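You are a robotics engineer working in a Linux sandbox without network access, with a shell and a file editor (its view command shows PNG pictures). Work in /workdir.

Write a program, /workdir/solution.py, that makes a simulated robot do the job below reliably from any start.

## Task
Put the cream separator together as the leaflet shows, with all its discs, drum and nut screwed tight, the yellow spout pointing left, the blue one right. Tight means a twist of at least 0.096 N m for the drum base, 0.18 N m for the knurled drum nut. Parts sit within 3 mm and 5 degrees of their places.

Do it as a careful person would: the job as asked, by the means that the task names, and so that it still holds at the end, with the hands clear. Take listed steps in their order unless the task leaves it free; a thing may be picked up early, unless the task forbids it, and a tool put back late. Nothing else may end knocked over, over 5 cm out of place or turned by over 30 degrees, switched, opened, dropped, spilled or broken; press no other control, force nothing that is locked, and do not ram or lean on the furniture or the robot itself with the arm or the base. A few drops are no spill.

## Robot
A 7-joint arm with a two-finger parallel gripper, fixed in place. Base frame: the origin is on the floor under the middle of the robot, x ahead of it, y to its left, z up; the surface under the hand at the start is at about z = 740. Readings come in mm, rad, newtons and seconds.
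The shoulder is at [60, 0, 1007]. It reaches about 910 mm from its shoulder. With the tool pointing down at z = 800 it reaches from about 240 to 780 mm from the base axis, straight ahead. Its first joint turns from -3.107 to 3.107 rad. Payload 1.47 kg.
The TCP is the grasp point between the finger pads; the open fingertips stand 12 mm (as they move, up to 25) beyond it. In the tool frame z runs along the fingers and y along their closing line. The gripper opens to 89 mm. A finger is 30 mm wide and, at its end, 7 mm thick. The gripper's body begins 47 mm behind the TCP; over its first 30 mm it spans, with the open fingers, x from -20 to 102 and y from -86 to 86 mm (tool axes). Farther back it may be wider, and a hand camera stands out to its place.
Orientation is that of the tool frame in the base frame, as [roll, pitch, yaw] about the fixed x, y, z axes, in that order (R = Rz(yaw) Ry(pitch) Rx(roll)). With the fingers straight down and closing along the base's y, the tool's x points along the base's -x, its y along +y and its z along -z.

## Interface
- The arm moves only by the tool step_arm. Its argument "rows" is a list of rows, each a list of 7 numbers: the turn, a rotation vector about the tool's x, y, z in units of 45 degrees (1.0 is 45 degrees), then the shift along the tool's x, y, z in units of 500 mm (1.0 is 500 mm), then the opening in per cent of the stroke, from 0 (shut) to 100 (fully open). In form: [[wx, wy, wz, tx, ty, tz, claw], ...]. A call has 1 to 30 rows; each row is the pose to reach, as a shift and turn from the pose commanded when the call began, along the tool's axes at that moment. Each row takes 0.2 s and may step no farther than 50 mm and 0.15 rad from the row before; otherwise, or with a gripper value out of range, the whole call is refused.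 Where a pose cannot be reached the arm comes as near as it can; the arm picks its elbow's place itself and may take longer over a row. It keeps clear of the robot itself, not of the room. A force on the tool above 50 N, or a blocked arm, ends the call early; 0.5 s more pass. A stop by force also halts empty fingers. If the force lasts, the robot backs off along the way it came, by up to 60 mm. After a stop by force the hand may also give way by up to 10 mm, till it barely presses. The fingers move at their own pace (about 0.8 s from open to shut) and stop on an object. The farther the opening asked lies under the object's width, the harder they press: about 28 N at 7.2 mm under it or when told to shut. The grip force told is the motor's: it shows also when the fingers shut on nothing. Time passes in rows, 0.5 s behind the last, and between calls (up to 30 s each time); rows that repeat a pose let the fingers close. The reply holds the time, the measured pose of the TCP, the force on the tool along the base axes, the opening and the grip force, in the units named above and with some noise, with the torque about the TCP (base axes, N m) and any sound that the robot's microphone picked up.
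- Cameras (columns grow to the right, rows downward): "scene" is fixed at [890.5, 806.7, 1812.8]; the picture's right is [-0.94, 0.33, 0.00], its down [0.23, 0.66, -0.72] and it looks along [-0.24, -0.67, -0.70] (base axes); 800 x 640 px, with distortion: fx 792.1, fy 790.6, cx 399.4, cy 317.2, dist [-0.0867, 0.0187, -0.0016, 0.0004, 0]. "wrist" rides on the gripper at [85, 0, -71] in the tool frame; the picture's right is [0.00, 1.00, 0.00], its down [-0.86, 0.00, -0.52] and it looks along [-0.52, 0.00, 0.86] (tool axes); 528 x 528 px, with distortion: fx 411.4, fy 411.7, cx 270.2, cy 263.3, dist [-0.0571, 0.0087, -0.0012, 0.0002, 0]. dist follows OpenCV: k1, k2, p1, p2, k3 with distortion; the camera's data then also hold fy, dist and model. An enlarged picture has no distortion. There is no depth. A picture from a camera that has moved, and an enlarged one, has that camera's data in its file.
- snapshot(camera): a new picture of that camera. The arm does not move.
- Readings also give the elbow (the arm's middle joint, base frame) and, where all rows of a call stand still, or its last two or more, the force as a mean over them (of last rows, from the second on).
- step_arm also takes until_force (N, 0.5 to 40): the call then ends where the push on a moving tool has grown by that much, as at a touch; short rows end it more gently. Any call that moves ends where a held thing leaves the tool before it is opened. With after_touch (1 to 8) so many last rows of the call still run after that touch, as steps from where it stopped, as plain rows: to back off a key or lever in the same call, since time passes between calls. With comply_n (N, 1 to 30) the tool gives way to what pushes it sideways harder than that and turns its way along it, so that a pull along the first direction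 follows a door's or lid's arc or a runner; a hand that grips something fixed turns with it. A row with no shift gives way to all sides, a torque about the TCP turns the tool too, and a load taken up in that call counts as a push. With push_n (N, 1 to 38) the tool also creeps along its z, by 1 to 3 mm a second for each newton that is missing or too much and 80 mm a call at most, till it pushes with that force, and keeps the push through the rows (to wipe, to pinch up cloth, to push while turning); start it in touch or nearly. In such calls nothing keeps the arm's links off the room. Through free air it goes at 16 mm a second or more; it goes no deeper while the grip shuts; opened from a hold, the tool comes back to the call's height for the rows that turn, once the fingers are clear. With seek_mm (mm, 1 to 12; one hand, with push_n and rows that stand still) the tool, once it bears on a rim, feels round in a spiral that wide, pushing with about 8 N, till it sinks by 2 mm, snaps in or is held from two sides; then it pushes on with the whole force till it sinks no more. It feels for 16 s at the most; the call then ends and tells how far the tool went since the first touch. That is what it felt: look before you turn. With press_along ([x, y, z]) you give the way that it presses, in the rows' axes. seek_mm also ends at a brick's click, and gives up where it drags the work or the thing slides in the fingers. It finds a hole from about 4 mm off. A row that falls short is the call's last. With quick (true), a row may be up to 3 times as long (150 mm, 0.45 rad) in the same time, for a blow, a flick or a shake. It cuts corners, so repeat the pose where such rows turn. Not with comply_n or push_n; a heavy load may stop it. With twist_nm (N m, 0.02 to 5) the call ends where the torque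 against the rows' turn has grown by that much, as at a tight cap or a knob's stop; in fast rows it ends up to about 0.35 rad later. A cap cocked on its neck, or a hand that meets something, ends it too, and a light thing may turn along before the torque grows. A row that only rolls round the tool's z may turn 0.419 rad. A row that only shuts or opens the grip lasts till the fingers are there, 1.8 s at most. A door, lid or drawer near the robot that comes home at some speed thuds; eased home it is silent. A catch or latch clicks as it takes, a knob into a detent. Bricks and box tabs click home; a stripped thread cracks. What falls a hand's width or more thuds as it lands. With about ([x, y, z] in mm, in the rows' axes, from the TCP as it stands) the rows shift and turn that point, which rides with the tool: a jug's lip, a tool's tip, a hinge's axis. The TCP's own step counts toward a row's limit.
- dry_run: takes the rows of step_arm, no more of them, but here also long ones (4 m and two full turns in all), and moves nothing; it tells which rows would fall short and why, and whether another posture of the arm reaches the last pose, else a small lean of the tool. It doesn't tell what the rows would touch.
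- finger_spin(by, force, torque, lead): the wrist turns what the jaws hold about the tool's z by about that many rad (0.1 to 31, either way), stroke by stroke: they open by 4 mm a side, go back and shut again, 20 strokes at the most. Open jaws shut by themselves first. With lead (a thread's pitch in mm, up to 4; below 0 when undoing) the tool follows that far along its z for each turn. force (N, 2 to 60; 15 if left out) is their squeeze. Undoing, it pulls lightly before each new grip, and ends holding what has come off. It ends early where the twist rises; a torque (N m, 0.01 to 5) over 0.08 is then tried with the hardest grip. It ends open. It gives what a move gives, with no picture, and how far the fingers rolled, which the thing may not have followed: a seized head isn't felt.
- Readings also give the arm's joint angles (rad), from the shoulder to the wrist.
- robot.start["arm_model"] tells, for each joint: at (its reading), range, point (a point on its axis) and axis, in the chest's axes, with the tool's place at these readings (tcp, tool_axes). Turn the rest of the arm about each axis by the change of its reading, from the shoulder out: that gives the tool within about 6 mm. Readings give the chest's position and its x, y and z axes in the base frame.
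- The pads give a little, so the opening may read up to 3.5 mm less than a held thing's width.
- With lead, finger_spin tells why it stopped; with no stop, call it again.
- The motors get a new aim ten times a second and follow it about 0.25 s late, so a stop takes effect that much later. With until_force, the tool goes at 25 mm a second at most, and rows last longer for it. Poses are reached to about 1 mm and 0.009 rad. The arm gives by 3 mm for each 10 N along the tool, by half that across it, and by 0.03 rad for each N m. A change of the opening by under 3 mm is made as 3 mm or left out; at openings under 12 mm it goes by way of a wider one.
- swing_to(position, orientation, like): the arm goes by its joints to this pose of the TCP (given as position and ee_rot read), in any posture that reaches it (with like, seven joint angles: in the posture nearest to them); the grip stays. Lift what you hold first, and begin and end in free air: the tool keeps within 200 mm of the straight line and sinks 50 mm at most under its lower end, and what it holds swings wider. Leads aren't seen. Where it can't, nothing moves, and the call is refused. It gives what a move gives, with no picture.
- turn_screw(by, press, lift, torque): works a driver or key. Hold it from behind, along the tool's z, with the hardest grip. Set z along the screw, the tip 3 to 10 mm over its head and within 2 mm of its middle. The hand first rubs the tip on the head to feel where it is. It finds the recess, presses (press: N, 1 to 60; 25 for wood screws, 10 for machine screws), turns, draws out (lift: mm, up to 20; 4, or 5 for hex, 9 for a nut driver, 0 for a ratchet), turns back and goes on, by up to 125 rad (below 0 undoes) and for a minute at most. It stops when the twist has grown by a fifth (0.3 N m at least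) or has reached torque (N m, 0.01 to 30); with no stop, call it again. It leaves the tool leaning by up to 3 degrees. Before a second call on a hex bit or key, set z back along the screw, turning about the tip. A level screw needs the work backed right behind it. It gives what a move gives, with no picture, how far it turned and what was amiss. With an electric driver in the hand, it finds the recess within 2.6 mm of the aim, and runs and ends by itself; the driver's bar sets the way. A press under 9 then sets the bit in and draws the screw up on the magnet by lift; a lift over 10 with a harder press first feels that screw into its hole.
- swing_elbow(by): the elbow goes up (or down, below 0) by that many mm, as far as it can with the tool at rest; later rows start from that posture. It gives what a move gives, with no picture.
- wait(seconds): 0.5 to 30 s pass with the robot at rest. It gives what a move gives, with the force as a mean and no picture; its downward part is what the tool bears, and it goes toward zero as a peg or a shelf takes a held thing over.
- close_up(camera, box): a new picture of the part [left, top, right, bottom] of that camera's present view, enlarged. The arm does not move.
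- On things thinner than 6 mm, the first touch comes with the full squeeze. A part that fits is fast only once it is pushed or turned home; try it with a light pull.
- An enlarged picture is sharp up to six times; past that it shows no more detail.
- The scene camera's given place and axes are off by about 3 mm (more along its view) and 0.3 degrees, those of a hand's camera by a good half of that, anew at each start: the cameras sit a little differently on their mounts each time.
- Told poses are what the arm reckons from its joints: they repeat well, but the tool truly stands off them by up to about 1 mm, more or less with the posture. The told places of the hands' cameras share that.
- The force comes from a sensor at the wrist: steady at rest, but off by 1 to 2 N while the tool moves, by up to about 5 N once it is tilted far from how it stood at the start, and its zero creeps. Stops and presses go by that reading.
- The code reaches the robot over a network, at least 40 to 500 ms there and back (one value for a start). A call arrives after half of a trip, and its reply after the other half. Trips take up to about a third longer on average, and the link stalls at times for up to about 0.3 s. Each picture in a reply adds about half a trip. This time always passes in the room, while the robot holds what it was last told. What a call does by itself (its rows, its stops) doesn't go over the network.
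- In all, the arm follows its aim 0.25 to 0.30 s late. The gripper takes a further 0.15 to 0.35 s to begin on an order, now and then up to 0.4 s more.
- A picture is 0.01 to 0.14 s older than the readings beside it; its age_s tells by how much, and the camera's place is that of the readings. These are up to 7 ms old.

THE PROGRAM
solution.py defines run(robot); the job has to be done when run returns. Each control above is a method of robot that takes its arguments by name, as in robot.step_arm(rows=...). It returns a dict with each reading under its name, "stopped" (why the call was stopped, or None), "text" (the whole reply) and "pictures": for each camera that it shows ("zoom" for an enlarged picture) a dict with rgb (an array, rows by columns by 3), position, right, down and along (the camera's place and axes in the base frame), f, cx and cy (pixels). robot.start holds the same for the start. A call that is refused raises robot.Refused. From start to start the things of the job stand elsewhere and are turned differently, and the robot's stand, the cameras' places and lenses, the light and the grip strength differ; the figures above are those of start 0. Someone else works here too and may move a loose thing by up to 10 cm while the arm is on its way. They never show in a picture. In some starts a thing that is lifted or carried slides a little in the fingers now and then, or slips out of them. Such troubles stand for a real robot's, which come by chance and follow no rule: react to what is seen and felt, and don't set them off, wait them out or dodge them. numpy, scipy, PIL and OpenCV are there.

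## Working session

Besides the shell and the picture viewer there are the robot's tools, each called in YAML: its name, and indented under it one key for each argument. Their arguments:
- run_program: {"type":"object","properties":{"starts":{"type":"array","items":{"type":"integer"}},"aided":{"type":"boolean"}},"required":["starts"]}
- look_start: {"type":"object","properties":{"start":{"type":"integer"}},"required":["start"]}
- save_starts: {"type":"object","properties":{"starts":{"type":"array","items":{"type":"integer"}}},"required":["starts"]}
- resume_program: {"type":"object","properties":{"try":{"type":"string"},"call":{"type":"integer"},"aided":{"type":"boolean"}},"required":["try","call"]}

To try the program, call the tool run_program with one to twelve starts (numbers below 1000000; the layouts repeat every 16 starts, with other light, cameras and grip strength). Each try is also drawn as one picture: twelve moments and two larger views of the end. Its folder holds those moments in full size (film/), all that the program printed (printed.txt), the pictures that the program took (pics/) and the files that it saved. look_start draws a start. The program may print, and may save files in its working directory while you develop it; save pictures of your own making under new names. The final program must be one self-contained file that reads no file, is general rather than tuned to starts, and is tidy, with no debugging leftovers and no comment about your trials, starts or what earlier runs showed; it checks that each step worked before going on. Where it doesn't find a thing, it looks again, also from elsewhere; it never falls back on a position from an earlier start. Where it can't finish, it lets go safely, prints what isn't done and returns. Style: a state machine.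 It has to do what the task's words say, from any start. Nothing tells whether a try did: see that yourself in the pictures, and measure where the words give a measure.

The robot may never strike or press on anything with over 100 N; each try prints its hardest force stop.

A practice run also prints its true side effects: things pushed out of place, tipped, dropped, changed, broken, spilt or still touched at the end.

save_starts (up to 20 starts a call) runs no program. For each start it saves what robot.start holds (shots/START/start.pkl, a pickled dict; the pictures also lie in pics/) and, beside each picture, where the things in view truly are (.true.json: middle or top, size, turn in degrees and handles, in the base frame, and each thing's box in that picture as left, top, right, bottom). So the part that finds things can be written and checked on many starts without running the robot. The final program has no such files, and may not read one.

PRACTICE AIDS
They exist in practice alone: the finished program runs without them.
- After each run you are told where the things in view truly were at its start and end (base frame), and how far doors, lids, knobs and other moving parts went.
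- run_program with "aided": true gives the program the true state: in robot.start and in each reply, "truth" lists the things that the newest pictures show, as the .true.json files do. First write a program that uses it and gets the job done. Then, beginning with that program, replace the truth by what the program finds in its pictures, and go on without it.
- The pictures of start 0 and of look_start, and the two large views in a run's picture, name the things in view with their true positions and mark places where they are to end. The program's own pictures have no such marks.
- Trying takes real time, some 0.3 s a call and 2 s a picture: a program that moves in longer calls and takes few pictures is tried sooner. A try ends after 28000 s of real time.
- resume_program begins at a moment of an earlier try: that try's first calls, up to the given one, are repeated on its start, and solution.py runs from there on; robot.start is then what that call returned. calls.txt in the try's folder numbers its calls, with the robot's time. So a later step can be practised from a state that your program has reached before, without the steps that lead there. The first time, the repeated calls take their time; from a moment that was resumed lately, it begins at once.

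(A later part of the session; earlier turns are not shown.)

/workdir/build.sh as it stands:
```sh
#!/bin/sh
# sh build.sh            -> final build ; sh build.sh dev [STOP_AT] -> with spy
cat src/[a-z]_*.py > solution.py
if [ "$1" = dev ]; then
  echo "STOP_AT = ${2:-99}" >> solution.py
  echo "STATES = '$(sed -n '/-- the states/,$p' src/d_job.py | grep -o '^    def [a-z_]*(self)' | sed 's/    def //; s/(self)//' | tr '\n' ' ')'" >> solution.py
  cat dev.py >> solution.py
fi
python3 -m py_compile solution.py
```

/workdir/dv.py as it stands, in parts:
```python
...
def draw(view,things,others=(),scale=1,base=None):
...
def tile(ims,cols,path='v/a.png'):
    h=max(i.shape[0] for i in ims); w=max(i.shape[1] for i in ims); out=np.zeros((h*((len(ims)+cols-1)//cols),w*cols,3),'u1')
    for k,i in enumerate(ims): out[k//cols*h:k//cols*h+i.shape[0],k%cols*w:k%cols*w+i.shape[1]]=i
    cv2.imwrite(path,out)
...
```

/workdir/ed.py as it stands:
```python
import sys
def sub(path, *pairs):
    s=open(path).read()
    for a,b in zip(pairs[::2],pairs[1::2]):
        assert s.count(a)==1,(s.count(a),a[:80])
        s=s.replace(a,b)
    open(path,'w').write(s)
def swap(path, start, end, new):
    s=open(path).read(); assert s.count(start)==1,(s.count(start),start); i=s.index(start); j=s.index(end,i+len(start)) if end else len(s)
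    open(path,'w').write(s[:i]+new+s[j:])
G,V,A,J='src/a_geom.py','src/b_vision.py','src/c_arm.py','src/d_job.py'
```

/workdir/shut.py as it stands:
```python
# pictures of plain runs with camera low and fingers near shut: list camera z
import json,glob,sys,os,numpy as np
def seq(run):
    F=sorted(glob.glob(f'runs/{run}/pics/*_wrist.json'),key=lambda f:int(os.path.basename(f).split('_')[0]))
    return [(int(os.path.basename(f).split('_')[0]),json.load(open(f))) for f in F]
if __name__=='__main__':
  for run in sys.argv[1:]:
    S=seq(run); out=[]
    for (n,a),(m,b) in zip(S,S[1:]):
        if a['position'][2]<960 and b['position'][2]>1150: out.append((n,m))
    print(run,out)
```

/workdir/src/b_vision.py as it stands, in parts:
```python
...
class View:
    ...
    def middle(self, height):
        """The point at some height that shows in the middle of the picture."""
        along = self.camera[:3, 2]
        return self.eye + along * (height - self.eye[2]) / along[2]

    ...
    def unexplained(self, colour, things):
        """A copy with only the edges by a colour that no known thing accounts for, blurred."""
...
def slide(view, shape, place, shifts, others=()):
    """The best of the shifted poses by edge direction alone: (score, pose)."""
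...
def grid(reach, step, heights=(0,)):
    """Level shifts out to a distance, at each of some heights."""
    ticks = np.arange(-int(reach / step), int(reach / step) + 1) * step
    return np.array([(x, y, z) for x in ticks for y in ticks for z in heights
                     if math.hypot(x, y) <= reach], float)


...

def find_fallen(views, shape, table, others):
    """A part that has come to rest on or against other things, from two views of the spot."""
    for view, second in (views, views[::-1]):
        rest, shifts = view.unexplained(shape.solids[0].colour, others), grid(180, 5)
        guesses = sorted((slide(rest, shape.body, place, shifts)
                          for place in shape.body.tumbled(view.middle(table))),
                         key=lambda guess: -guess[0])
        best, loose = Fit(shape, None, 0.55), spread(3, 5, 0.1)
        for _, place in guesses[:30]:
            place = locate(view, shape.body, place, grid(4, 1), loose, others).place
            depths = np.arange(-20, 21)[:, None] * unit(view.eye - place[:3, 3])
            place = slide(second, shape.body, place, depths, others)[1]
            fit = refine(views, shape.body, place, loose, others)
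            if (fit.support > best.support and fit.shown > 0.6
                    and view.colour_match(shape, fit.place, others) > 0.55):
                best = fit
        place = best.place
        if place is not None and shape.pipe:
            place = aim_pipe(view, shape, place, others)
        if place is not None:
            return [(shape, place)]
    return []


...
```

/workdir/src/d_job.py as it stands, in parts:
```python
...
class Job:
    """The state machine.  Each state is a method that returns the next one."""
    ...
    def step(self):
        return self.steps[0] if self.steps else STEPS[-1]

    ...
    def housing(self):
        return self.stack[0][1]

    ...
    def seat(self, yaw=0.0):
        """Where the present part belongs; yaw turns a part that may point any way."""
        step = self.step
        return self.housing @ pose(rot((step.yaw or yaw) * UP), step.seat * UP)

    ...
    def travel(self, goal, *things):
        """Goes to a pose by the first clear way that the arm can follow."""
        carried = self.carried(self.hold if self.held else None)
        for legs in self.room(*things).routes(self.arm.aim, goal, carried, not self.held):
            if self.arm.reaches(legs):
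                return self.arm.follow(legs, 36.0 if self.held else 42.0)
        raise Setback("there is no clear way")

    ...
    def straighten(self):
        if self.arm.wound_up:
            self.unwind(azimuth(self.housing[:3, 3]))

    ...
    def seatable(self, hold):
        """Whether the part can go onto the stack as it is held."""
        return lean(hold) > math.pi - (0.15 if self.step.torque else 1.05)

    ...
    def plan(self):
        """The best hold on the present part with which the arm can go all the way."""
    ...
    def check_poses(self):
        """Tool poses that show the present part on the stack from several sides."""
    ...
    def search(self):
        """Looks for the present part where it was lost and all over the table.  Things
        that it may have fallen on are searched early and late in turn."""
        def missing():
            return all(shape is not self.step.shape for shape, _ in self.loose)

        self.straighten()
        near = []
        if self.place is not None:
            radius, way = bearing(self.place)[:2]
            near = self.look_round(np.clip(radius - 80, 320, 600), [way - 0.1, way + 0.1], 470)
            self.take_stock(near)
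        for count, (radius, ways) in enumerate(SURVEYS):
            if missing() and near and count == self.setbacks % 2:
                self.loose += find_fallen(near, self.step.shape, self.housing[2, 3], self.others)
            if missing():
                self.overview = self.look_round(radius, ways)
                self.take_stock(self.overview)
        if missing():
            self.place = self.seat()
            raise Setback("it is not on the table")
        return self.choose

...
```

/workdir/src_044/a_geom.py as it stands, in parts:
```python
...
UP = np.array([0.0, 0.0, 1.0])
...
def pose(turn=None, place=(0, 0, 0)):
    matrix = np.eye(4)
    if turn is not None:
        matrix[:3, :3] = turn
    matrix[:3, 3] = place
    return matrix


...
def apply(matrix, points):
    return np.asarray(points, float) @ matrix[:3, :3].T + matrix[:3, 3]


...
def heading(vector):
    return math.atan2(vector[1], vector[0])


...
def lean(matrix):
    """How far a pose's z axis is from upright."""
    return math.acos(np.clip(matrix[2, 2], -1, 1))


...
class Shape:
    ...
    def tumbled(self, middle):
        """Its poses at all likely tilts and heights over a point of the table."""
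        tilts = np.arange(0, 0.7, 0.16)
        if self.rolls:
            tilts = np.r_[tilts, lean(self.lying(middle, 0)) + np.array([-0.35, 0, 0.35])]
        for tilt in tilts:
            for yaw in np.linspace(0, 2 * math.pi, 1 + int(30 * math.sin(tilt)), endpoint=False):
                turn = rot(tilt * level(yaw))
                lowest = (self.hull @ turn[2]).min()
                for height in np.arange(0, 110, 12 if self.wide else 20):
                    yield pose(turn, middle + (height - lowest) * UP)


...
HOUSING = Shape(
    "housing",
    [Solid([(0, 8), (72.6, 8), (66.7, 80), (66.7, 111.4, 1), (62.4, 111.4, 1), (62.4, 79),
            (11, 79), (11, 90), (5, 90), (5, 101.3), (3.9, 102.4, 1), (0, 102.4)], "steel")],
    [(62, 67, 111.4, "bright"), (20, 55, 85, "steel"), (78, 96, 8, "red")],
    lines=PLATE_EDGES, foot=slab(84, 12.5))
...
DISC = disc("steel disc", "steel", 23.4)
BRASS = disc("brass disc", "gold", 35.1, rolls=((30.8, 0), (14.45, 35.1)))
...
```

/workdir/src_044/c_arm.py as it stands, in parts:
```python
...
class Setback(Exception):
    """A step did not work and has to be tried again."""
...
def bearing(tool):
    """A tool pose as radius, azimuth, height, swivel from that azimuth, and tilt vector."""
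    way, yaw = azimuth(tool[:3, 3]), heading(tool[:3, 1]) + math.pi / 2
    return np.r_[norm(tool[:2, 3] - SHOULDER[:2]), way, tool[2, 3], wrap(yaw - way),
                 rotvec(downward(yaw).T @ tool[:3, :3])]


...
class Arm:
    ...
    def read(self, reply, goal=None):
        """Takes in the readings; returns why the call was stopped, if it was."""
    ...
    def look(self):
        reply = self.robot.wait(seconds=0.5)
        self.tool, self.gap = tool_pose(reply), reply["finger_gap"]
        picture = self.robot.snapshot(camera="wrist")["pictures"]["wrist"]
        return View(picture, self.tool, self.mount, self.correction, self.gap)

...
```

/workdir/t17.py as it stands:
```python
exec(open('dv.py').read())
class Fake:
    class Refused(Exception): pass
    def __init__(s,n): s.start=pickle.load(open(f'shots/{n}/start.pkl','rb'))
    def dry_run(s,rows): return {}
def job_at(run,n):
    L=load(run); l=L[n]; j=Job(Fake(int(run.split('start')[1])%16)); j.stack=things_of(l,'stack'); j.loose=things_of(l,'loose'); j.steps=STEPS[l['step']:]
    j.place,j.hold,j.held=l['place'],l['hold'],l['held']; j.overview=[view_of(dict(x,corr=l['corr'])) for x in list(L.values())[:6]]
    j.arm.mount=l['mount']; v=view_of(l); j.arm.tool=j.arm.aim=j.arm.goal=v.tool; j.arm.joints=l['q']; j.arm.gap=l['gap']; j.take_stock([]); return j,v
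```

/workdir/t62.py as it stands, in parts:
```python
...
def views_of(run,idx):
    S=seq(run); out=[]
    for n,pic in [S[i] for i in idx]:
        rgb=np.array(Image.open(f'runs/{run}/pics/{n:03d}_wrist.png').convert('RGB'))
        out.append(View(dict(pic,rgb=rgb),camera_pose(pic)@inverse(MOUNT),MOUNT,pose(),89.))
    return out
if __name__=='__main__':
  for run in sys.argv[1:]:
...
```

View /workdir/v/a.png

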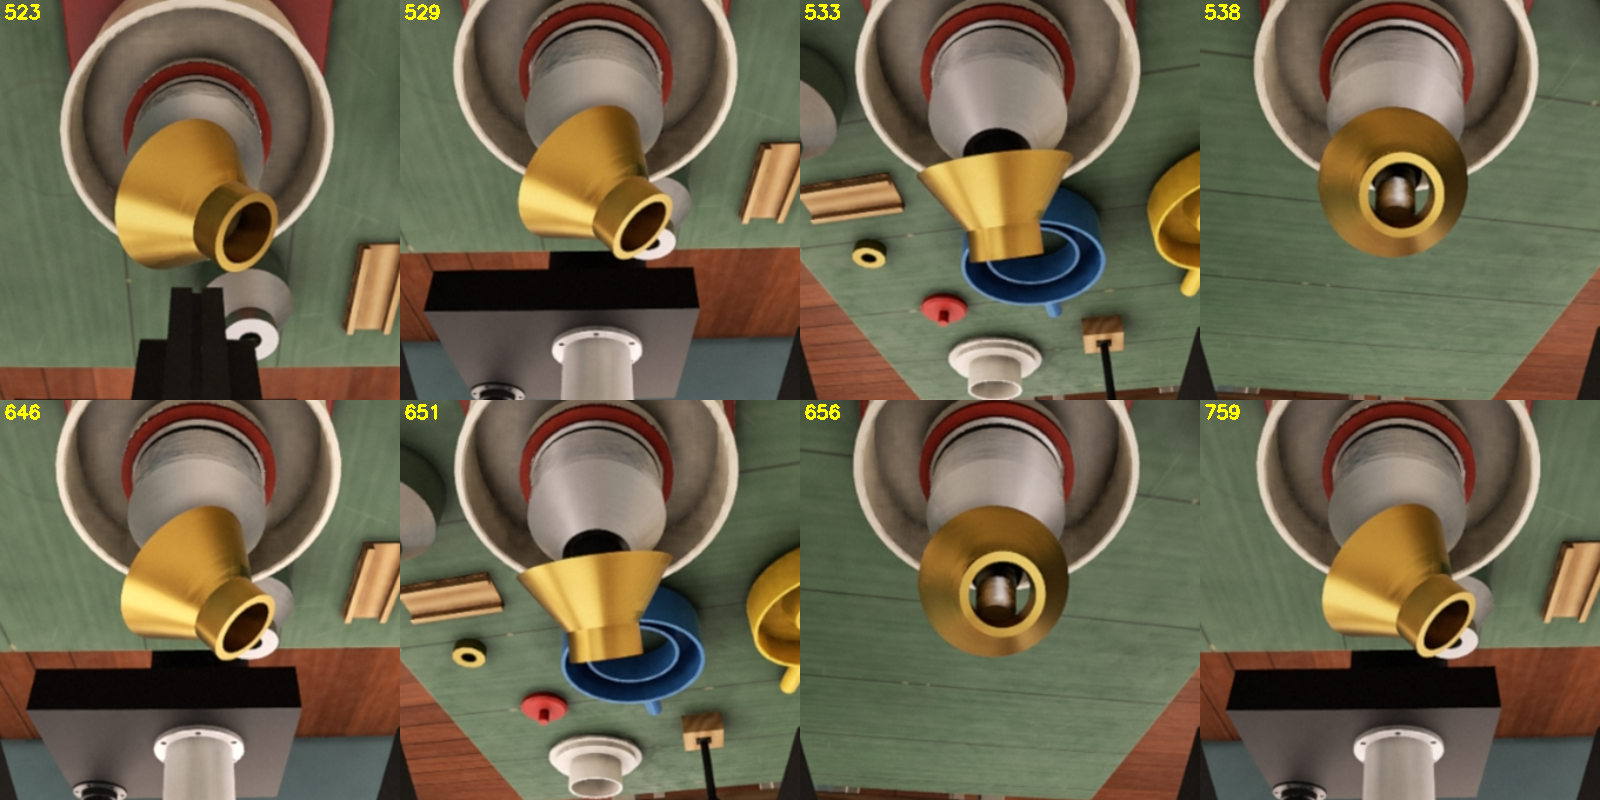

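```bash
cd /workdir && python3 - <<'E'
from ed import *
sub(V,'''def find_fallen(views, shape, table, others):
    """A part that has come to rest on or against other things, from two views of the spot."""
    for view, second in (views, views[::-1]):
        rest, shifts = view.unexplained(shape.solids[0].colour, others), grid(180, 5)
        guesses = sorted((slide(rest, shape.body, place, shifts)
                          for place in shape.body.tumbled(view.middle(table))),
                         key=lambda guess: -guess[0])
''','''def find_fallen(views, shape, spots, shifts, others):
    """A part that has come to rest on or against other things, from two views.  Each view
    is searched over a spot of its own, moved by some shifts."""
    for (view, second), spot in zip((views, views[::-1]), spots):
        rest = view.unexplained(shape.solids[0].colour, others)
        guesses = sorted((slide(rest, shape.body, place, shifts)
                          for place in shape.body.tumbled(spot)), key=lambda guess: -guess[0])
''')
sub(G,'''over a point of the table."""
        tilts = np.arange(0, 0.7, 0.16)''','''over a point."""
        tilts = np.arange(0, 0.7, 0.16)''')
sub(J,'''                self.loose += find_fallen(near, self.step.shape, self.housing[2, 3], self.others)
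''','''                spots = [view.middle(self.housing[2, 3]) for view in near]
                self.loose += find_fallen(near, self.step.shape, spots, grid(180, 5), self.others)
''',
'''        if missing():
            self.place = self.seat()
            raise Setback("it is not on the table")
        return self.choose
''','''        return self.search_stack if missing() else self.choose

    def search_stack(self):
        """Looks whether the present part has fallen onto the stack and hangs there."""
        shape, self.place, views = self.step.shape, self.seat(), []
        self.straighten()
        spot = np.r_[self.place[:2, 3], self.stack_top - 90]
        for tool in self.check_poses()[:2] if shape is not DISC else ():
            self.travel(tool, (shape, pose(None, spot + 90 * UP)))
            views.append(self.arm.look())
        shifts = grid(shape.radius, shape.radius / 14, (-7, 0, 7))
        for _, place in len(views) == 2 and find_fallen(views, shape, [spot] * 2, shifts,
                                                        self.others) or ():
            self.place = place
            return self.approach
        raise Setback("it is not to be found")
''')
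sub(J,'''        shifts = grid(shape.radius, shape.radius / 14, (-7, 0, 7))
        for _, place in len(views) == 2 and find_fallen(views, shape, [spot] * 2, shifts,
                                                        self.others) or ():
            self.place = place
            return self.approach
''','''        if len(views) == 2:
            shifts = grid(shape.radius, shape.radius / 14, (-7, 0, 7))
            for _, self.place in find_fallen(views, shape, [spot, spot], shifts, self.others):
                return self.approach
''')
E
sh build.sh; cat /tmp/o1 /tmp/o2 | awk '{printf "%s s%s f%s %s; ", substr($1,10),$3,$5,$9} END{print ""}'
cat > t63.py <<'E'
exec(open('t62.py').read().split("if __name__")[0])
exec(open('t17.py').read().split('\n',1)[1])
run='044_start121'; N=[n for n,_ in seq(run)]
j=Job(Fake(9)); j.stack=[(HOUSING,pose(None,[548.4,-10,740.6]))]
while j.step.shape is not BRASS: j.stack.append((j.step.shape,j.seat())); j.steps.pop(0)
spot=np.r_[j.seat()[:2,3],j.stack_top-90]; ims=[]
for pair in ((529,533),(533,538),(529,538)):
    views=views_of(run,[N.index(n) for n in pair]); t0=time.time()
    f=find_fallen(views,BRASS,[spot,spot],grid(BRASS.radius,BRASS.radius/14,(-7,0,7)),j.others)
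    print(pair,[(apply(p,17.5*UP),lean(p),heading(p[:3,2])) for _,p in f],'%.1f s'%(time.time()-t0))
    ims+=[draw(v,f,j.others,.7) for v in views]
    if f:
        j.place=f[0][1]; j.backdrop=j.housing@pose(None,[330,0,0]); j.arm.opening=48; j.arm.tool=j.arm.aim=views[1].tool; j.overview=views
        h=j.plan(); print('  plan',bearing(j.place@h),j.seatable(h))
tile(ims,3)
E
rm -f v/a.png; python3 t63.py
```

```text
100 s0.3 f-0.2..0.6 0.0; 101 s0.6 f-0.3..0.3 0.1; 102 s0.2 f-0.5..0.3 0.0; 103 s0.0 f-0.2..0.2 -0.0; 104 s-0.3 f-0.5..0.1 -0.1; 105 s-0.5 f-0.5..0.0 -0.0; 106 s-0.4 f-0.2..0.2 0.2; 95 s-0.3 f-0.4..-0.0 0.0; 96 s-45.3 f-45.9..-44.6 -45.2; 97 s-0.0 f-0.4..0.2 -0.1; 98 s0.2 f-0.5..0.8 0.1; 99 s-0.5 f-1.0..0.2 -0.2; 109 s-0.5 f-0.6..-0.1 -0.1; 118 s-0.1 f-0.5..0.2 -0.1; 119 s-0.1 f-0.8..0.1 -0.2; 120 s-0.3 f-0.4..0.1 -0.1; 121 s0.2 f-0.3..0.2 -0.1; 122 s-0.2 f-0.6..0.4 0.0; 123 s-0.5 f-0.7..1.0 0.2; 124 s-0.7 f-0.3..0.4 -0.0; 125 s-1.0 f-0.7..0.2 -0.1; 126 s-5.6 f-0.6..0.2 0.0; 127 s0.6 f-0.4..0.2 -0.2; 128 s-44.7 f-45.2..-44.8 -45.0; 83 s0.0 f-0.8..0.4 -0.2; 84 s0.8 f-0.4..0.4 -0.1; 85 s0.1 f-0.3..0.3 -0.0; 86 s-0.0 f-0.9..0.5 -0.1; 87 s0.4 f-0.4..-0.0 -0.1; 88 s-0.2 f-0.3..-0.0 -0.2; 89 s1.3 f-0.2..0.1 -0.2; 90 s2.2 f-0.0..0.7 0.1; 91 s-0.0 f-0.2..0.4 0.0; 92 s0.1 f-0.1..0.4 -0.0; 93 s-0.3 f-0.3..0.1 -0.0; 94 s-0.2 f-0.3..0.4 -0.0; 107 s0.1 f-0.5..0.4 0.1; 108 s-0.6 f-0.1..0.4 0.1; 109 s-0.6 f-0.5..0.0 -0.0; 110 s-0.2 f-0.6..0.2 -0.2; 111 s0.1 f-0.8..-0.1 -0.2; 112 s-45.1 f-46.0..-44.6 -45.2; 113 s0.1 f-0.1..0.4 0.0; 114 s-0.5 f-0.1..0.5 0.0; 115 s-0.3 f-0.6..0.1 -0.0; 116 s0.1 f-0.0..0.4 0.0; 117 s0.8 f-0.4..0.2 -0.2; 118 s-0.6 f-0.4..0.1 -0.1; 
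(529, 533) [(array([550.04, -16.09, 923.36]), 0.6641743628917213, -1.5461501107974012)] 4.1 s
  plan [491.9   -0.07 949.45  -1.5   -0.02  -0.66   0.01] True
(533, 538) [(array([547.43, -17.18, 922.51]), 0.6331227711580564, -1.5488629719480789)] 3.9 s
  plan [489.24  -0.08 949.21  -1.5   -0.02  -0.63   0.01] True
(529, 538) [(array([549.13, -16.44, 921.91]), 0.6798891670980038, -1.5584602110746013)] 4.0 s
  plan [490.88  -0.08 951.02  -1.49  -0.01  -0.43   0.  ] True
```

View /workdir/v/a.png

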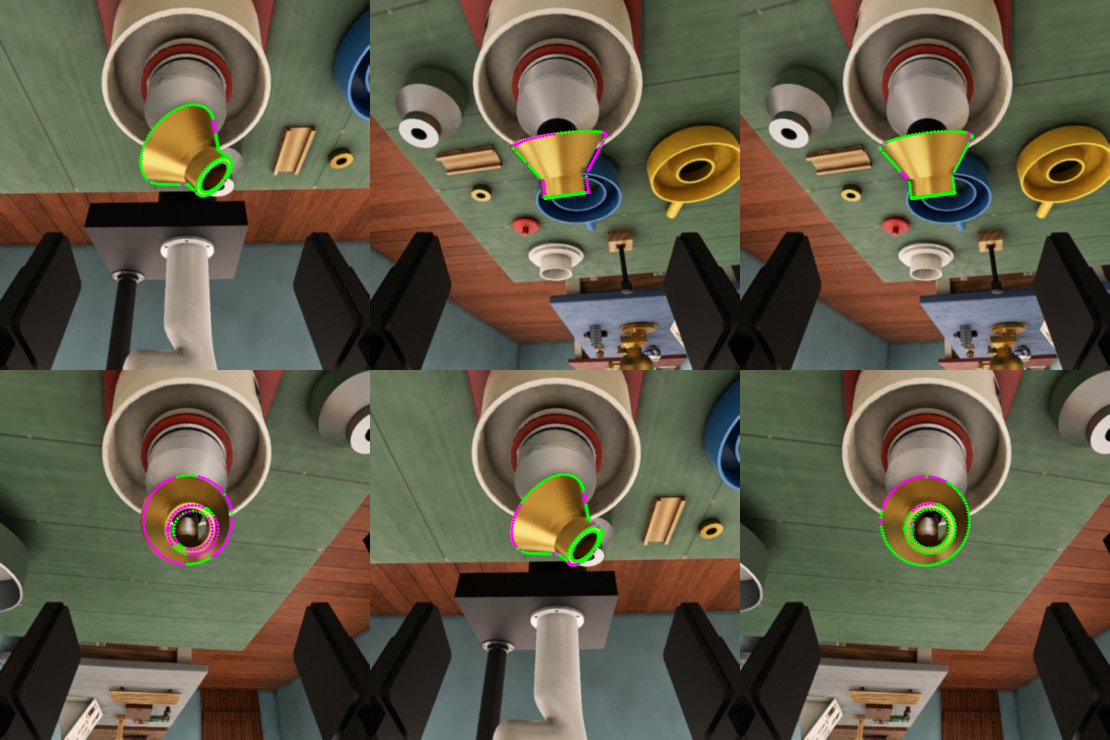

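```bash
cd /workdir && ls && grep -n "def search_stack" -A32 src/d_job.py && wc -l src/*.py solution.py
```

```text
__pycache__
base0.py
base1.py
build.sh
dev.py
dropper.py
dropper2.py
drops.py
dv.py
e1.py
e10.py
e11.py
e12.py
e2.py
e3.py
e4.py
e5.py
e6.py
e7.py
e8.py
e9.py
ed.py
ends.py
f1.py
l.sh
m99.py
mont.py
noroom.py
o.sh
o1.txt
pics
putback.py
resume.sh
runs
shots
shut.py
slider.py
solution.py
solution_040.py
src
src_025
src_028
src_031
src_032
src_035
src_038
src_039
src_044
start0
sv.py
t1.py
t10.py
t11.py
t12.py
t13.py
t14.py
t15.py
t16.py
t17.py
t18.py
t19.py
t2.py
t20.py
t21.py
t22.py
t23.py
t24.py
t25.py
t26.py
t27.py
t28.py
t29.py
t3.py
t30.py
t31.py
t32.py
t33.py
t34.py
t35.py
t36.py
t37.py
t38.py
t39.py
t4.py
t40.py
t41.py
t42.py
t43.py
t44.py
t45.py
t46.py
t47.py
t48.py
t49.py
t5.py
t50.py
t51.py
t52.py
t53.py
t54.py
t55.py
t56.py
t57.py
t58.py
t59.py
t6.py
t60.py
t61.py
t62.py
t63.py
t7.py
t8.py
t9.py
tap110.py
v
608:    def search_stack(self):
609-        """Looks whether the present part has fallen onto the stack and hangs there."""
610-        shape, self.place, views = self.step.shape, self.seat(), []
611-        self.straighten()
612-        spot = np.r_[self.place[:2, 3], self.stack_top - 90]
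613-        for tool in self.check_poses()[:2] if shape is not DISC else ():
614-            self.travel(tool, (shape, pose(None, spot + 90 * UP)))
615-            views.append(self.arm.look())
616-        if len(views) == 2:
617-            shifts = grid(shape.radius, shape.radius / 14, (-7, 0, 7))
618-            for _, self.place in find_fallen(views, shape, [spot, spot], shifts, self.others):
619-                return self.approach
620-        raise Setback("it is not to be found")
621-
622-    def approach(self):
623-        """Plans a hold and looks at the part from above it."""
624-        self.arm.opening = self.step.grip.opening
625-        self.hold, planned = self.plan(), self.place
626-        self.travel(self.hover(self.room(), planned @ self.hold), (self.step.shape, planned))
627-        self.sight(14)
628-        if differ(self.place, planned, 7, 0.1):
629-            self.hold = self.plan()
630-        return self.take
631-
632-    def take(self):
633-        """Sets the fingers about the part, grips it and lifts it a little."""
634-        arm, grip = self.arm, self.step.grip
635-        self.travel(self.over(self.place @ self.hold), (self.step.shape, self.place))
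636-        self.sight(4)
637-        tool = self.place @ self.hold
638-        arm.settle(self.over(tool))
639-        arm.lower(tool[2, 3], 3.5, stride=4.0)
640-        if arm.tool[2, 3] > tool[2, 3] + 3.5:
   378 src/a_geom.py
   491 src/b_vision.py
   352 src/c_arm.py
   843 src/d_job.py
  2064 solution.py
  4128 total
```

```bash
cd /workdir && sed -n 380,843p src/d_job.py
```

```text
                              for turn in self.failed_grips)

    def plan(self):
        """The best hold on the present part with which the arm can go all the way."""
        shape, grip = self.step.shape, self.step.grip
        room, full = self.room(), self.room((shape, self.place))
        carried = self.carried()
        options = [(cost + self.grasp_cost(room, hold, carried), hold)
                   for cost, hold in grip.holds(shape, self.place)]
        for hold in cheapest(options, 40):
            tool = self.place @ hold
            hover, over = self.hover(room, tool), self.over(tool)
            ways = itertools.product(full.routes(self.arm.aim, hover, carried),
                                     itertools.islice(full.routes(hover, over, carried), 1))
            if not any(self.arm.reaches([*to, *down, [over, tool]]) for to, down in ways):
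                continue
            places = self.seats if self.seatable(hold) else self.rests
            if self.destination(room, raised(tool, 30), hold, places) is not None:
                return hold
        raise Setback("the hand finds no room to take it")

    # ------------------------------------------------------------ measuring

    def sight(self, reach):
        """Measures the present part where it rests.  If the fingers hide much of it, sees
        only that it is still there, unless it was missed and found again on this spot."""
        shape, view = self.step.shape, self.arm.look()
        loose = looseness(shape, self.place)
        fit = refine([view], shape, self.place, loose, self.others)
        found_again = any(apart(place, self.place) < 5 for place in self.missed)
        if fit.shown < 0.6:
            if found_again or fit.shown < 0.15 or fit.support > 0.3:
                return
        else:
            moved = locate(view, shape, self.place, grid(reach, 1.0), loose, self.others)
            if moved.support > fit.support - 0.1:
                fit = moved
            if fit.support < 0.72:
                fit = prop_up(view, fit, self.others)
            if fit.support > 0.4 and view.colour_match(shape, fit.place, self.others) > 0.3:
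                self.place = fit.place
                return
        self.missed.append(self.place)
        if found_again:
            self.failed_grips.append(view.tool[:3, :3])
        raise Setback("it is no longer where it was seen")

    def sight_held(self, view):
        """Measures the part in the fingers; tells whether it can go onto the stack so."""
        shape, grip = self.step.shape, self.step.grip
        expected = view.tool @ inverse(self.hold)
        if not grip.fits(self.arm.gap):
            self.held, self.place = False, expected
            raise Setback("it is not in the fingers")
        aimed = aim_pipe(view, shape, expected, ()) if shape.pipe else None
        if aimed is not None and not differ(aimed, expected, math.inf, 0.25):
            expected = aimed
        yaw = 0.03 if shape.keyed else 0.0
        fit = refine([view], shape, expected, spread(1.0, 0.7, 0.015, yaw))
        if grip.inside and fit.support < 0.35:
            self.held, self.place = False, expected
            raise Setback("it does not show on the fingers")
        if not grip.inside and fit.support < 0.7:
            pad, axis = apply(view.tool, [0, 0, grip.reach - 8]), view.tool[:3, 1]
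            most = 0.3 if self.seatable(self.hold) else 1.9
            swung = [turned(expected, swing * axis, pad) for swing in np.arange(-most, most, 0.05)]
            slid = spun(view, shape, swung, grid(5, 1.0, np.arange(-10, 3, 1.5)), ())
            slid = refine([view], shape, slid, spread(3, 3, 0.1, 3 * yaw))
            if slid.support > max(0.55, fit.support + 0.08):
                fit = slid
        measured = grip.inside or fit.support > 0.45
        if measured:
            self.hold = inverse(fit.place) @ view.tool
        return self.seatable(self.hold) and (measured or self.setbacks > 5)

    def stack_shift(self, view, place):
        """How far from its known place the stack shows in a view, past the present part."""
        index = max(k for k, (shape, _) in enumerate(self.stack) if shape.wide)
        shape, known = self.stack[index]
        loose, others = spread(0.8, 0.4, 0), [(self.step.shape, place), *self.stack[index + 1:]]
        near = refine([view], shape.body, known, loose, others)
        wide = locate(view, shape.body, known, grid(3, 0.5), loose, others)
        fit = wide if wide.shown > 0.35 or wide.support > near.support + 0.15 else near
        return (fit.place[:3, 3] - known[:3, 3]) * fit.good

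    def check_poses(self):
        """Tool poses that show the present part on the stack from several sides."""
        shape, seat = self.step.shape, self.seat()
        way, room = azimuth(seat[:3, 3]), self.room((shape, seat))
        middle = apply(seat, max(shape.top / 2, self.stack_top - 55 - seat[2, 3]) * UP)
        best_tilt, options = 0.35 if self.step.play else -0.35, []
        for swivel, tilt in itertools.product(np.arange(-2.1, 2.2, 0.7), (-0.35, 0, 0.35, 0.7)):
            tool = self.viewpoint(downward(way + swivel, tilt), middle, self.viewing_distance)
            end_on = abs(level(way + swivel) @ seat[:3, 0]) if shape.pipe else 0
            options.append((room.strain(tool, tool_points(STROKE)) + 4 * abs(tilt - best_tilt)
                            + 2 * end_on
                            + 0.4 * abs(swivel - bearing(self.arm.tool)[3]), tool))
        poses = []
        for tool in cheapest(options, 20, 7.5):
            if all(differ(tool, other, math.inf, 1.0) for other in poses):
                poses.append(tool)
        return poses[:3]

    def count_discs(self, view, seat):
        """How many more discs than known lie on the stack, by the height of the top one."""
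        under = [thing for thing in self.stack if thing[0] is not DISC]
        fit = locate(view, DISC, seat, grid(0, 1, np.arange(-9, 28, 0.5)),
                     spread(0.3, 0.4, 0.004), under)
        count = round((fit.place[2, 3] - seat[2, 3]) / DISC_PITCH) + 1
        away = (sum(step.shape is DISC for step in self.steps)
                - sum(shape is DISC for shape, _ in self.loose))
        return count if fit.support > 0.6 and 0 < count <= away else 0

    def sight_seated(self, view):
        """What a view shows on the stack: how many of the coming steps are done, and
        else the pose of the present part if it sits amiss."""
        step, shape = self.step, self.step.shape
        shift = self.stack_shift(view, self.seat())
        seat = shifted(self.seat(), shift)
        if shape is DISC:
            return self.count_discs(view, seat), None
        start = aim_pipe(view, shape, seat, self.stack) if shape.pipe else seat
        if start is None:
            return 0, None
        seated = locate(view, shape, start, grid(1.5, 0.5),
                        spread(0.6, 0.4, 0.006, 0.05 * shape.keyed), self.stack)
        heights = [1.0] if step.play else np.arange(3, self.stack_top - seat[2, 3] + 4, 1.0)
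        amiss = locate(view, shape, start, grid(7, 1.0, heights),
                       spread(3, 3, 0.15, 0.1 * shape.keyed), self.stack)
        best = seated
        if amiss.support > seated.support + 0.12 and differ(amiss.place, seated.place, 2.5, 0.07):
            best = amiss
        if best.support < 0.6 or view.colour_match(*best.thing, self.stack) < 0.45:
            return 0, None
        if (best is seated and not differ(seated.place, seat, math.inf, 0.05)
                and apart(seated.place, self.seat() if shape.wide else seat) < (step.play or 2.4)):
            return 1, None
        return 0, shifted(best.place, -shift)

    # ------------------------------------------------------------ the states

    def survey(self):
        """Looks over the table and finds the housing."""
        self.unwind(azimuth(self.arm.tool[:3, 3]))
        for radius, ways in SURVEYS:
            self.overview = self.look_round(radius, ways)
            self.stack = detect(self.overview, {HOUSING: 1}, TABLE, [])
            if self.stack:
                return self.calibrate
        print("The housing is not to be found.")
        return self.give_up

    def calibrate(self):
        """Measures the housing and the camera's error on its mount."""
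        arm, way = self.arm, azimuth(self.housing[:3, 3])
        arm.correction = pose()
        self.straighten()
        rim, fits = apply(self.housing, HOUSING.top * UP), []
        for swivel, tilt, aside in CALIBRATION:
            turn = downward(way + swivel, tilt)
            tool = self.viewpoint(turn, rim + aside * turn[:, 1] - 35 * turn[:, 0], 240)
            if self.room().strain(tool, self.carried()) < 4:
                self.travel(tool)
                fits.append(locate(arm.look(), HOUSING, self.housing,
                                   grid(9, 1.0, np.arange(-9, 10, 1.5)), spread(3, 2, 0.004, 0.05)))
        fits = [fit for fit in fits if fit.good]
        if len(fits) < 4:
            self.stack = []
            raise Setback("the housing is not where it was seen")
        arm.opening = 0.0
        touch = pose(downward(way), rim - 64.5 * level(way) + finger_reach(0) * UP)
        self.travel(raised(touch, 12))
        arm.settle(raised(touch, 5))
        if not arm.lower(touch[2, 3] - 6, 3.0, stride=1.0):
            raise Setback("the fingers missed the housing's rim")
        height = arm.tool[2, 3] - finger_reach(0)
        arm.rise(40)
        arm.correction, housing = calibrate(square_up(fits, way), height)
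        self.stack = [(HOUSING, housing)]
        for view in self.overview:
            view.camera = view.told @ arm.correction
        self.take_stock(self.overview)
        return self.count_parts

    def count_parts(self):
        """Looks from elsewhere while parts are unaccounted for, so as to run into none."""
        for radius, ways in SURVEYS[1:]:
            if len(self.loose) < len(self.steps):
                self.overview = self.look_round(radius, ways)
                self.take_stock(self.overview)
        return self.choose

    def choose(self):
        """Picks the next part of the leaflet."""
        self.place = None
        if not self.steps:
            return self.finish
        options = [thing for thing in self.loose if thing[0] is self.step.shape]
        if not options:
            return self.search
        self.straighten()
        options.sort(key=lambda option: apart(option[1], self.housing))
        thing = options[self.setbacks % len(options)]
        self.loose = [other for other in self.loose if other is not thing]
        self.place = thing[1]
        return self.approach

    def search(self):
        """Looks for the present part where it was lost and all over the table.  Things
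        that it may have fallen on are searched early and late in turn."""
        def missing():
            return all(shape is not self.step.shape for shape, _ in self.loose)

        self.straighten()
        near = []
        if self.place is not None:
            radius, way = bearing(self.place)[:2]
            near = self.look_round(np.clip(radius - 80, 320, 600), [way - 0.1, way + 0.1], 470)
            self.take_stock(near)
        for count, (radius, ways) in enumerate(SURVEYS):
            if missing() and near and count == self.setbacks % 2:
                spots = [view.middle(self.housing[2, 3]) for view in near]
                self.loose += find_fallen(near, self.step.shape, spots, grid(180, 5), self.others)
            if missing():
                self.overview = self.look_round(radius, ways)
                self.take_stock(self.overview)
        return self.search_stack if missing() else self.choose

    def search_stack(self):
        """Looks whether the present part has fallen onto the stack and hangs there."""
        shape, self.place, views = self.step.shape, self.seat(), []
        self.straighten()
        spot = np.r_[self.place[:2, 3], self.stack_top - 90]
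        for tool in self.check_poses()[:2] if shape is not DISC else ():
            self.travel(tool, (shape, pose(None, spot + 90 * UP)))
            views.append(self.arm.look())
        if len(views) == 2:
            shifts = grid(shape.radius, shape.radius / 14, (-7, 0, 7))
            for _, self.place in find_fallen(views, shape, [spot, spot], shifts, self.others):
                return self.approach
        raise Setback("it is not to be found")

    def approach(self):
        """Plans a hold and looks at the part from above it."""
        self.arm.opening = self.step.grip.opening
        self.hold, planned = self.plan(), self.place
        self.travel(self.hover(self.room(), planned @ self.hold), (self.step.shape, planned))
        self.sight(14)
        if differ(self.place, planned, 7, 0.1):
            self.hold = self.plan()
        return self.take

    def take(self):
        """Sets the fingers about the part, grips it and lifts it a little."""
        arm, grip = self.arm, self.step.grip
        self.travel(self.over(self.place @ self.hold), (self.step.shape, self.place))
        self.sight(4)
        tool = self.place @ self.hold
        arm.settle(self.over(tool))
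        arm.lower(tool[2, 3], 3.5, stride=4.0)
        if arm.tool[2, 3] > tool[2, 3] + 3.5:
            self.failed_grips.append(tool[:3, :3])
            raise Setback("the fingers met something on the way down")
        aimed = self.place
        self.sight(3)
        if apart(self.place, aimed) > (2.5 if lean(aimed) < 1 else 5):
            raise Setback("it has shifted")
        arm.grip(grip.width if grip.inside else 0.0)
        if not grip.fits(arm.gap):
            self.failed_grips.append(tool[:3, :3])
            raise Setback("the fingers did not get hold of it")
        self.hold, self.held = inverse(aimed) @ arm.tool, True
        self.origin, self.attempts = aimed, 0
        if not grip.inside:
            self.hold[:3, 3] -= self.hold[:3, 1] * (inverse(tool) @ arm.tool)[1, 3]
        arm.rise(30, 10.0)
        return self.weigh_up

    def weigh_up(self):
        """Sees how the part sits in the fingers, and so where it can go.  A hold that has
        failed twice is given up."""
        self.attempts += 1
        ready = self.sight_held(self.arm.look())
        return self.put_on if ready and self.attempts % 3 else self.set_down

    def set_down(self):
        """Leaves the part on the table, to take it afresh."""
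        arm, shape = self.arm, self.step.shape
        place = self.destination(self.room(), arm.aim, self.hold, self.rests)
        if place is not None:
            self.travel(raised(place @ self.hold, 35))
        elif apart(arm.tool @ inverse(self.hold), self.origin) < 25:
            self.failed_grips.append(arm.tool[:3, :3])
        else:
            raise Setback("there is no room to stand it")
        self.sight_held(arm.look())
        lowest = apply(arm.tool @ inverse(self.hold), shape.hull)[:, 2].min()
        if not arm.lower(arm.tool[2, 3] - lowest + TABLE - 10, 3.5, stride=3.0):
            raise Setback("it did not reach the table")
        foot = (arm.tool @ inverse(self.hold))[:3, 3]
        self.back_off()
        self.place = pose(None, [*foot[:2], self.housing[2, 3]])
        self.setbacks += 1
        return self.search

    def put_on(self):
        """Carries the part over the stack, lines it up and lowers it into place."""
        arm, step = self.arm, self.step
        seat = self.destination(self.room(), arm.aim, self.hold, self.seats)
        if seat is None:
            return self.set_down
        above = self.stack_top + 12 - seat[2, 3]
        self.travel(raised(seat @ self.hold, above))
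        view = arm.look()
        if not self.sight_held(view):
            return self.set_down
        shift = self.stack_shift(view, view.tool @ inverse(self.hold))
        self.place = shifted(seat, shift * [1, 1, 0])
        tool = self.place @ self.hold
        entered = tool[2, 3] + step.entered - step.seat
        arm.settle(raised(tool, above))
        if arm.tool[2, 3] > entered + 14 and arm.lower(entered + 9, step.push):
            raise Setback("something is in its way")
        for shift in FEELS:
            arm.settle(shifted(tool, shift + (entered + 8 - tool[2, 3]) * UP))
            arm.lower(max(tool[2, 3] - 3, entered - 12), step.push, stride=2.0)
            if arm.tool[2, 3] < entered:
                break
        else:
            raise Setback("it does not go in")
        if step.torque:
            self.place = raised(self.place, arm.tool[2, 3] - tool[2, 3])
            return self.screw
        if arm.tool[2, 3] > tool[2, 3] + 2 and not step.press:
            arm.lower(tool[2, 3] - 3, step.push + 3, stride=4.0, comply_n=2.0)
        if step.shape.wide:
            # Their play would add up if each were left centred on the one below.
            arm.settle(raised(seat @ self.hold, max(0, arm.tool[2, 3] - tool[2, 3])))
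        self.back_off()
        return self.press if step.shape is RING else self.check

    def screw(self):
        """Turns the part down its thread till it is tight."""
        arm, step, grip = self.arm, self.step, self.step.grip
        self.held = False
        arm.grip(grip.width + 10)
        spot = self.place[:3, 3] + (grip.height + grip.reach) * UP
        if norm(arm.tool[:3, 3] - spot) > 20:
            self.travel(pose(downward(azimuth(spot)), spot))
        for _ in range(6):
            arm.settle(pose(downward(heading(arm.tool[:3, 0])), spot))
            self.tight = arm.spin(by=31.0, force=20.0, torque=step.torque, lead=1.5)
            if self.tight:
                self.back_off()
                return self.check
            if arm.gap < grip.width:
                break
            spot[2] = arm.tool[2, 3]
        raise Setback("it does not screw tight")

    def check(self):
        """Looks whether the part sits in its place, and picks a remedy if it does not."""
        shape, amiss = self.step.shape, None
        self.arm.opening, self.place = STROKE, self.seat()
        self.straighten()
        for tool in self.check_poses():
            self.travel(tool, (shape, self.place))
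            done, seen = self.sight_seated(self.arm.look())
            if done and self.step.torque and not self.tight:
                return self.screw
            for _ in range(done):
                self.stack.append((shape, self.seat()))
                self.steps.pop(0)
            if done:
                self.failed_grips, self.missed = [], []
                self.setbacks, self.presses, self.tight = 0, 0, False
                return self.choose
            if seen is not None:
                amiss, confirmed = seen, amiss is not None
                if confirmed:
                    break
        print(f"{shape.name}: it does not sit in its place")
        self.setbacks += 1
        if self.step.press and self.presses < 2:
            return self.press
        if amiss is None or shape is DISC:
            self.presses = 0
            return self.search
        self.place = amiss
        return self.nudge if shape is RING else self.screw if self.step.torque else self.approach

    def press(self):
        """Presses a part that may hang askew from two sides in turn, so that it goes down."""
        arm, step, seat, room = self.arm, self.step, self.seat(), self.room()
        arm.opening, self.presses = step.press.opening, self.presses + 1
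        self.straighten()
        above = self.stack_top + 8 - seat[2, 3] - step.press.height
        tools = [seat @ hold for _, hold in step.press.standing_holds(step.shape)]
        tools.sort(key=lambda tool: room.strain(tool, HAND_POINTS))
        for tool in (tools[0], next(tool for tool in tools
                                    if abs(tool[:3, 1] @ tools[0][:3, 1]) < 0.3)):
            self.travel(raised(tool, above))
            shift = self.stack_shift(arm.look(), seat) * [1, 1, 0]
            arm.settle(shifted(tool, shift + above * UP))
            if not arm.lower(tool[2, 3] + 9, 4.0):
                arm.lower(tool[2, 3] - 3, step.push + 3, stride=1.5)
            proud = arm.tool[2, 3] - tool[2, 3]
            arm.rise(above)
        return self.press if proud > 2.2 and self.presses < 2 else self.check

    def nudge(self):
        """Pushes in the side of the ring that juts out, so that the other drops off the boss."""
        arm, seat, room = self.arm, self.seat(), self.room()
        arm.opening = 0.0
        out = level(heading(self.place[:3, 3] - seat[:3, 3]))
        stroke = apart(self.place, seat) + 8
        start = seat[:3, 3] + (RING.radius + stroke) * out + UP
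        options = []
        for yaw, tilt in itertools.product(np.arange(-0.9, 1, 0.3), (SLANT, -SLANT)):
            turn = downward(heading(-tilt * out) + yaw, tilt)
            corner = [-math.copysign(FINGER_HALF_WIDTH, tilt), 0, finger_reach(0)]
            tool = pose(turn, start - turn @ corner)
            options.append((room.strain(raised(tool, 4), tool_points(0)) + 2 * abs(yaw), tool))
        for tool in cheapest(options, 1):
            self.travel(raised(tool, 20))
            if not arm.lower(tool[2, 3], 3.0):
                arm.step([shifted(tool, -way * out) for way in np.linspace(1, stroke, 10)],
                         until_force=3.0)
                arm.move(tool)
            arm.rise(45)
        return self.check

    def recover(self):
        """Gets clear after a setback, and takes the step up again."""
        arm = self.arm
        if len(self.stack) < 1:
            return self.survey
        if self.backdrop is None:
            return self.calibrate
        if self.held:
            arm.rise(15)
            return self.weigh_up
        self.back_off()
        on_stack = self.place is not None and apart(self.place, self.housing) < 30
        return self.check if on_stack else self.search

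    def give_up(self):
        """Lets go safely and tells what is left."""
        print("Not done:", ", ".join(step.shape.name for step in self.steps))
        try:
            if self.held:
                self.set_down()
        except Setback:
            self.arm.lower(self.arm.tool[2, 3] - 145, 3.0)
        self.back_off()

    def finish(self):
        self.arm.opening = STROKE
        self.travel(self.lookout(400, azimuth(self.housing[:3, 3])))
        print("The separator is put together.")


def run(robot):
    Job(robot).run()
```

```bash
cd /workdir && grep -n "def find_fallen" -A40 src/b_vision.py; cat build.sh
```

```text
428:def find_fallen(views, shape, spots, shifts, others):
429-    """A part that has come to rest on or against other things, from two views.  Each view
430-    is searched over a spot of its own, moved by some shifts."""
431-    for (view, second), spot in zip((views, views[::-1]), spots):
432-        rest = view.unexplained(shape.solids[0].colour, others)
433-        guesses = sorted((slide(rest, shape.body, place, shifts)
434-                          for place in shape.body.tumbled(spot)), key=lambda guess: -guess[0])
435-        best, loose = Fit(shape, None, 0.55), spread(3, 5, 0.1)
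436-        for _, place in guesses[:30]:
437-            place = locate(view, shape.body, place, grid(4, 1), loose, others).place
438-            depths = np.arange(-20, 21)[:, None] * unit(view.eye - place[:3, 3])
439-            place = slide(second, shape.body, place, depths, others)[1]
440-            fit = refine(views, shape.body, place, loose, others)
441-            if (fit.support > best.support and fit.shown > 0.6
442-                    and view.colour_match(shape, fit.place, others) > 0.55):
443-                best = fit
444-        place = best.place
445-        if place is not None and shape.pipe:
446-            place = aim_pipe(view, shape, place, others)
447-        if place is not None:
448-            return [(shape, place)]
449-    return []
450-
451-
452-def square_up(fits, way):
453-    """Fits of the housing, turned to where the red of its plate shows in all their views.
454-    Of the plate's four sides, the back is the one that faces some way most nearly."""
455-    turns = np.array([rot((way + yaw) * UP) for yaw in np.radians(np.arange(-45, 45))])
456-    edges = np.vstack([np.linspace(*edge, 12) for edge in PLATE_EDGES]) @ turns.transpose(0, 2, 1)
457-    views, scores = [fit.matches[0][0] for fit in fits], 0
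458-    for view, fit in zip(views, fits):
459-        inner, outer = (fit.place[:3, 3] + edges * [scale, scale, 1] for scale in (0.96, 1.06))
460-        shown = view.shows(inner.reshape(-1, 3), [(HOUSING.body, fit.place)])
461-        red = view.colour("red", view.project(inner)) - view.colour("red", view.project(outer))
462-        scores += (red * shown.reshape(red.shape)).sum(1)
463-    turn = turns[np.argmax(sum(np.roll(scores, shift) for shift in range(-2, 3)))]
464-    return [refine([view], HOUSING, pose(turn, fit.place[:3, 3]), spread(3, 2, 0.004, 0.05))
465-            for view, fit in zip(views, fits)]
466-
467-
468-def calibrate(fits, rim_height):
#!/bin/sh
# sh build.sh            -> final build ; sh build.sh dev [STOP_AT] -> with spy
cat src/[a-z]_*.py > solution.py
if [ "$1" = dev ]; then
  echo "STOP_AT = ${2:-99}" >> solution.py
  echo "STATES = '$(sed -n '/-- the states/,$p' src/d_job.py | grep -o '^    def [a-z_]*(self)' | sed 's/    def //; s/(self)//' | tr '\n' ' ')'" >> solution.py
  cat dev.py >> solution.py
fi
python3 -m py_compile solution.py
```

```bash
cd /workdir && python3 - <<'E'
from ed import *
sub(J,'''        if len(views) == 2:
            shifts = grid(shape.radius, shape.radius / 14, (-7, 0, 7))
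            for _, self.place in find_fallen(views, shape, [spot, spot], shifts, self.others):
                return self.approach
        raise Setback("it is not to be found")
''','''        shifts = grid(shape.radius, shape.radius / 14, (-7, 0, 7))
        found = len(views) == 2 and find_fallen(views, shape, [spot, spot], shifts, self.others)
        if not found:
            raise Setback("it is not to be found")
        self.place = found[0][1]
        return self.approach
''')
E
sh build.sh; awk 'length>100' solution.py | wc -l; cp -r src src_045; python3 -m pyflakes solution.py 2>/dev/null; sed -n 606,624p src/d_job.py
```

```text
0
        return self.search_stack if missing() else self.choose

    def search_stack(self):
        """Looks whether the present part has fallen onto the stack and hangs there."""
        shape, self.place, views = self.step.shape, self.seat(), []
        self.straighten()
        spot = np.r_[self.place[:2, 3], self.stack_top - 90]
        for tool in self.check_poses()[:2] if shape is not DISC else ():
            self.travel(tool, (shape, pose(None, spot + 90 * UP)))
            views.append(self.arm.look())
        shifts = grid(shape.radius, shape.radius / 14, (-7, 0, 7))
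        found = len(views) == 2 and find_fallen(views, shape, [spot, spot], shifts, self.others)
        if not found:
            raise Setback("it is not to be found")
        self.place = found[0][1]
        return self.approach

    def approach(self):
        """Plans a hold and looks at the part from above it."""
```

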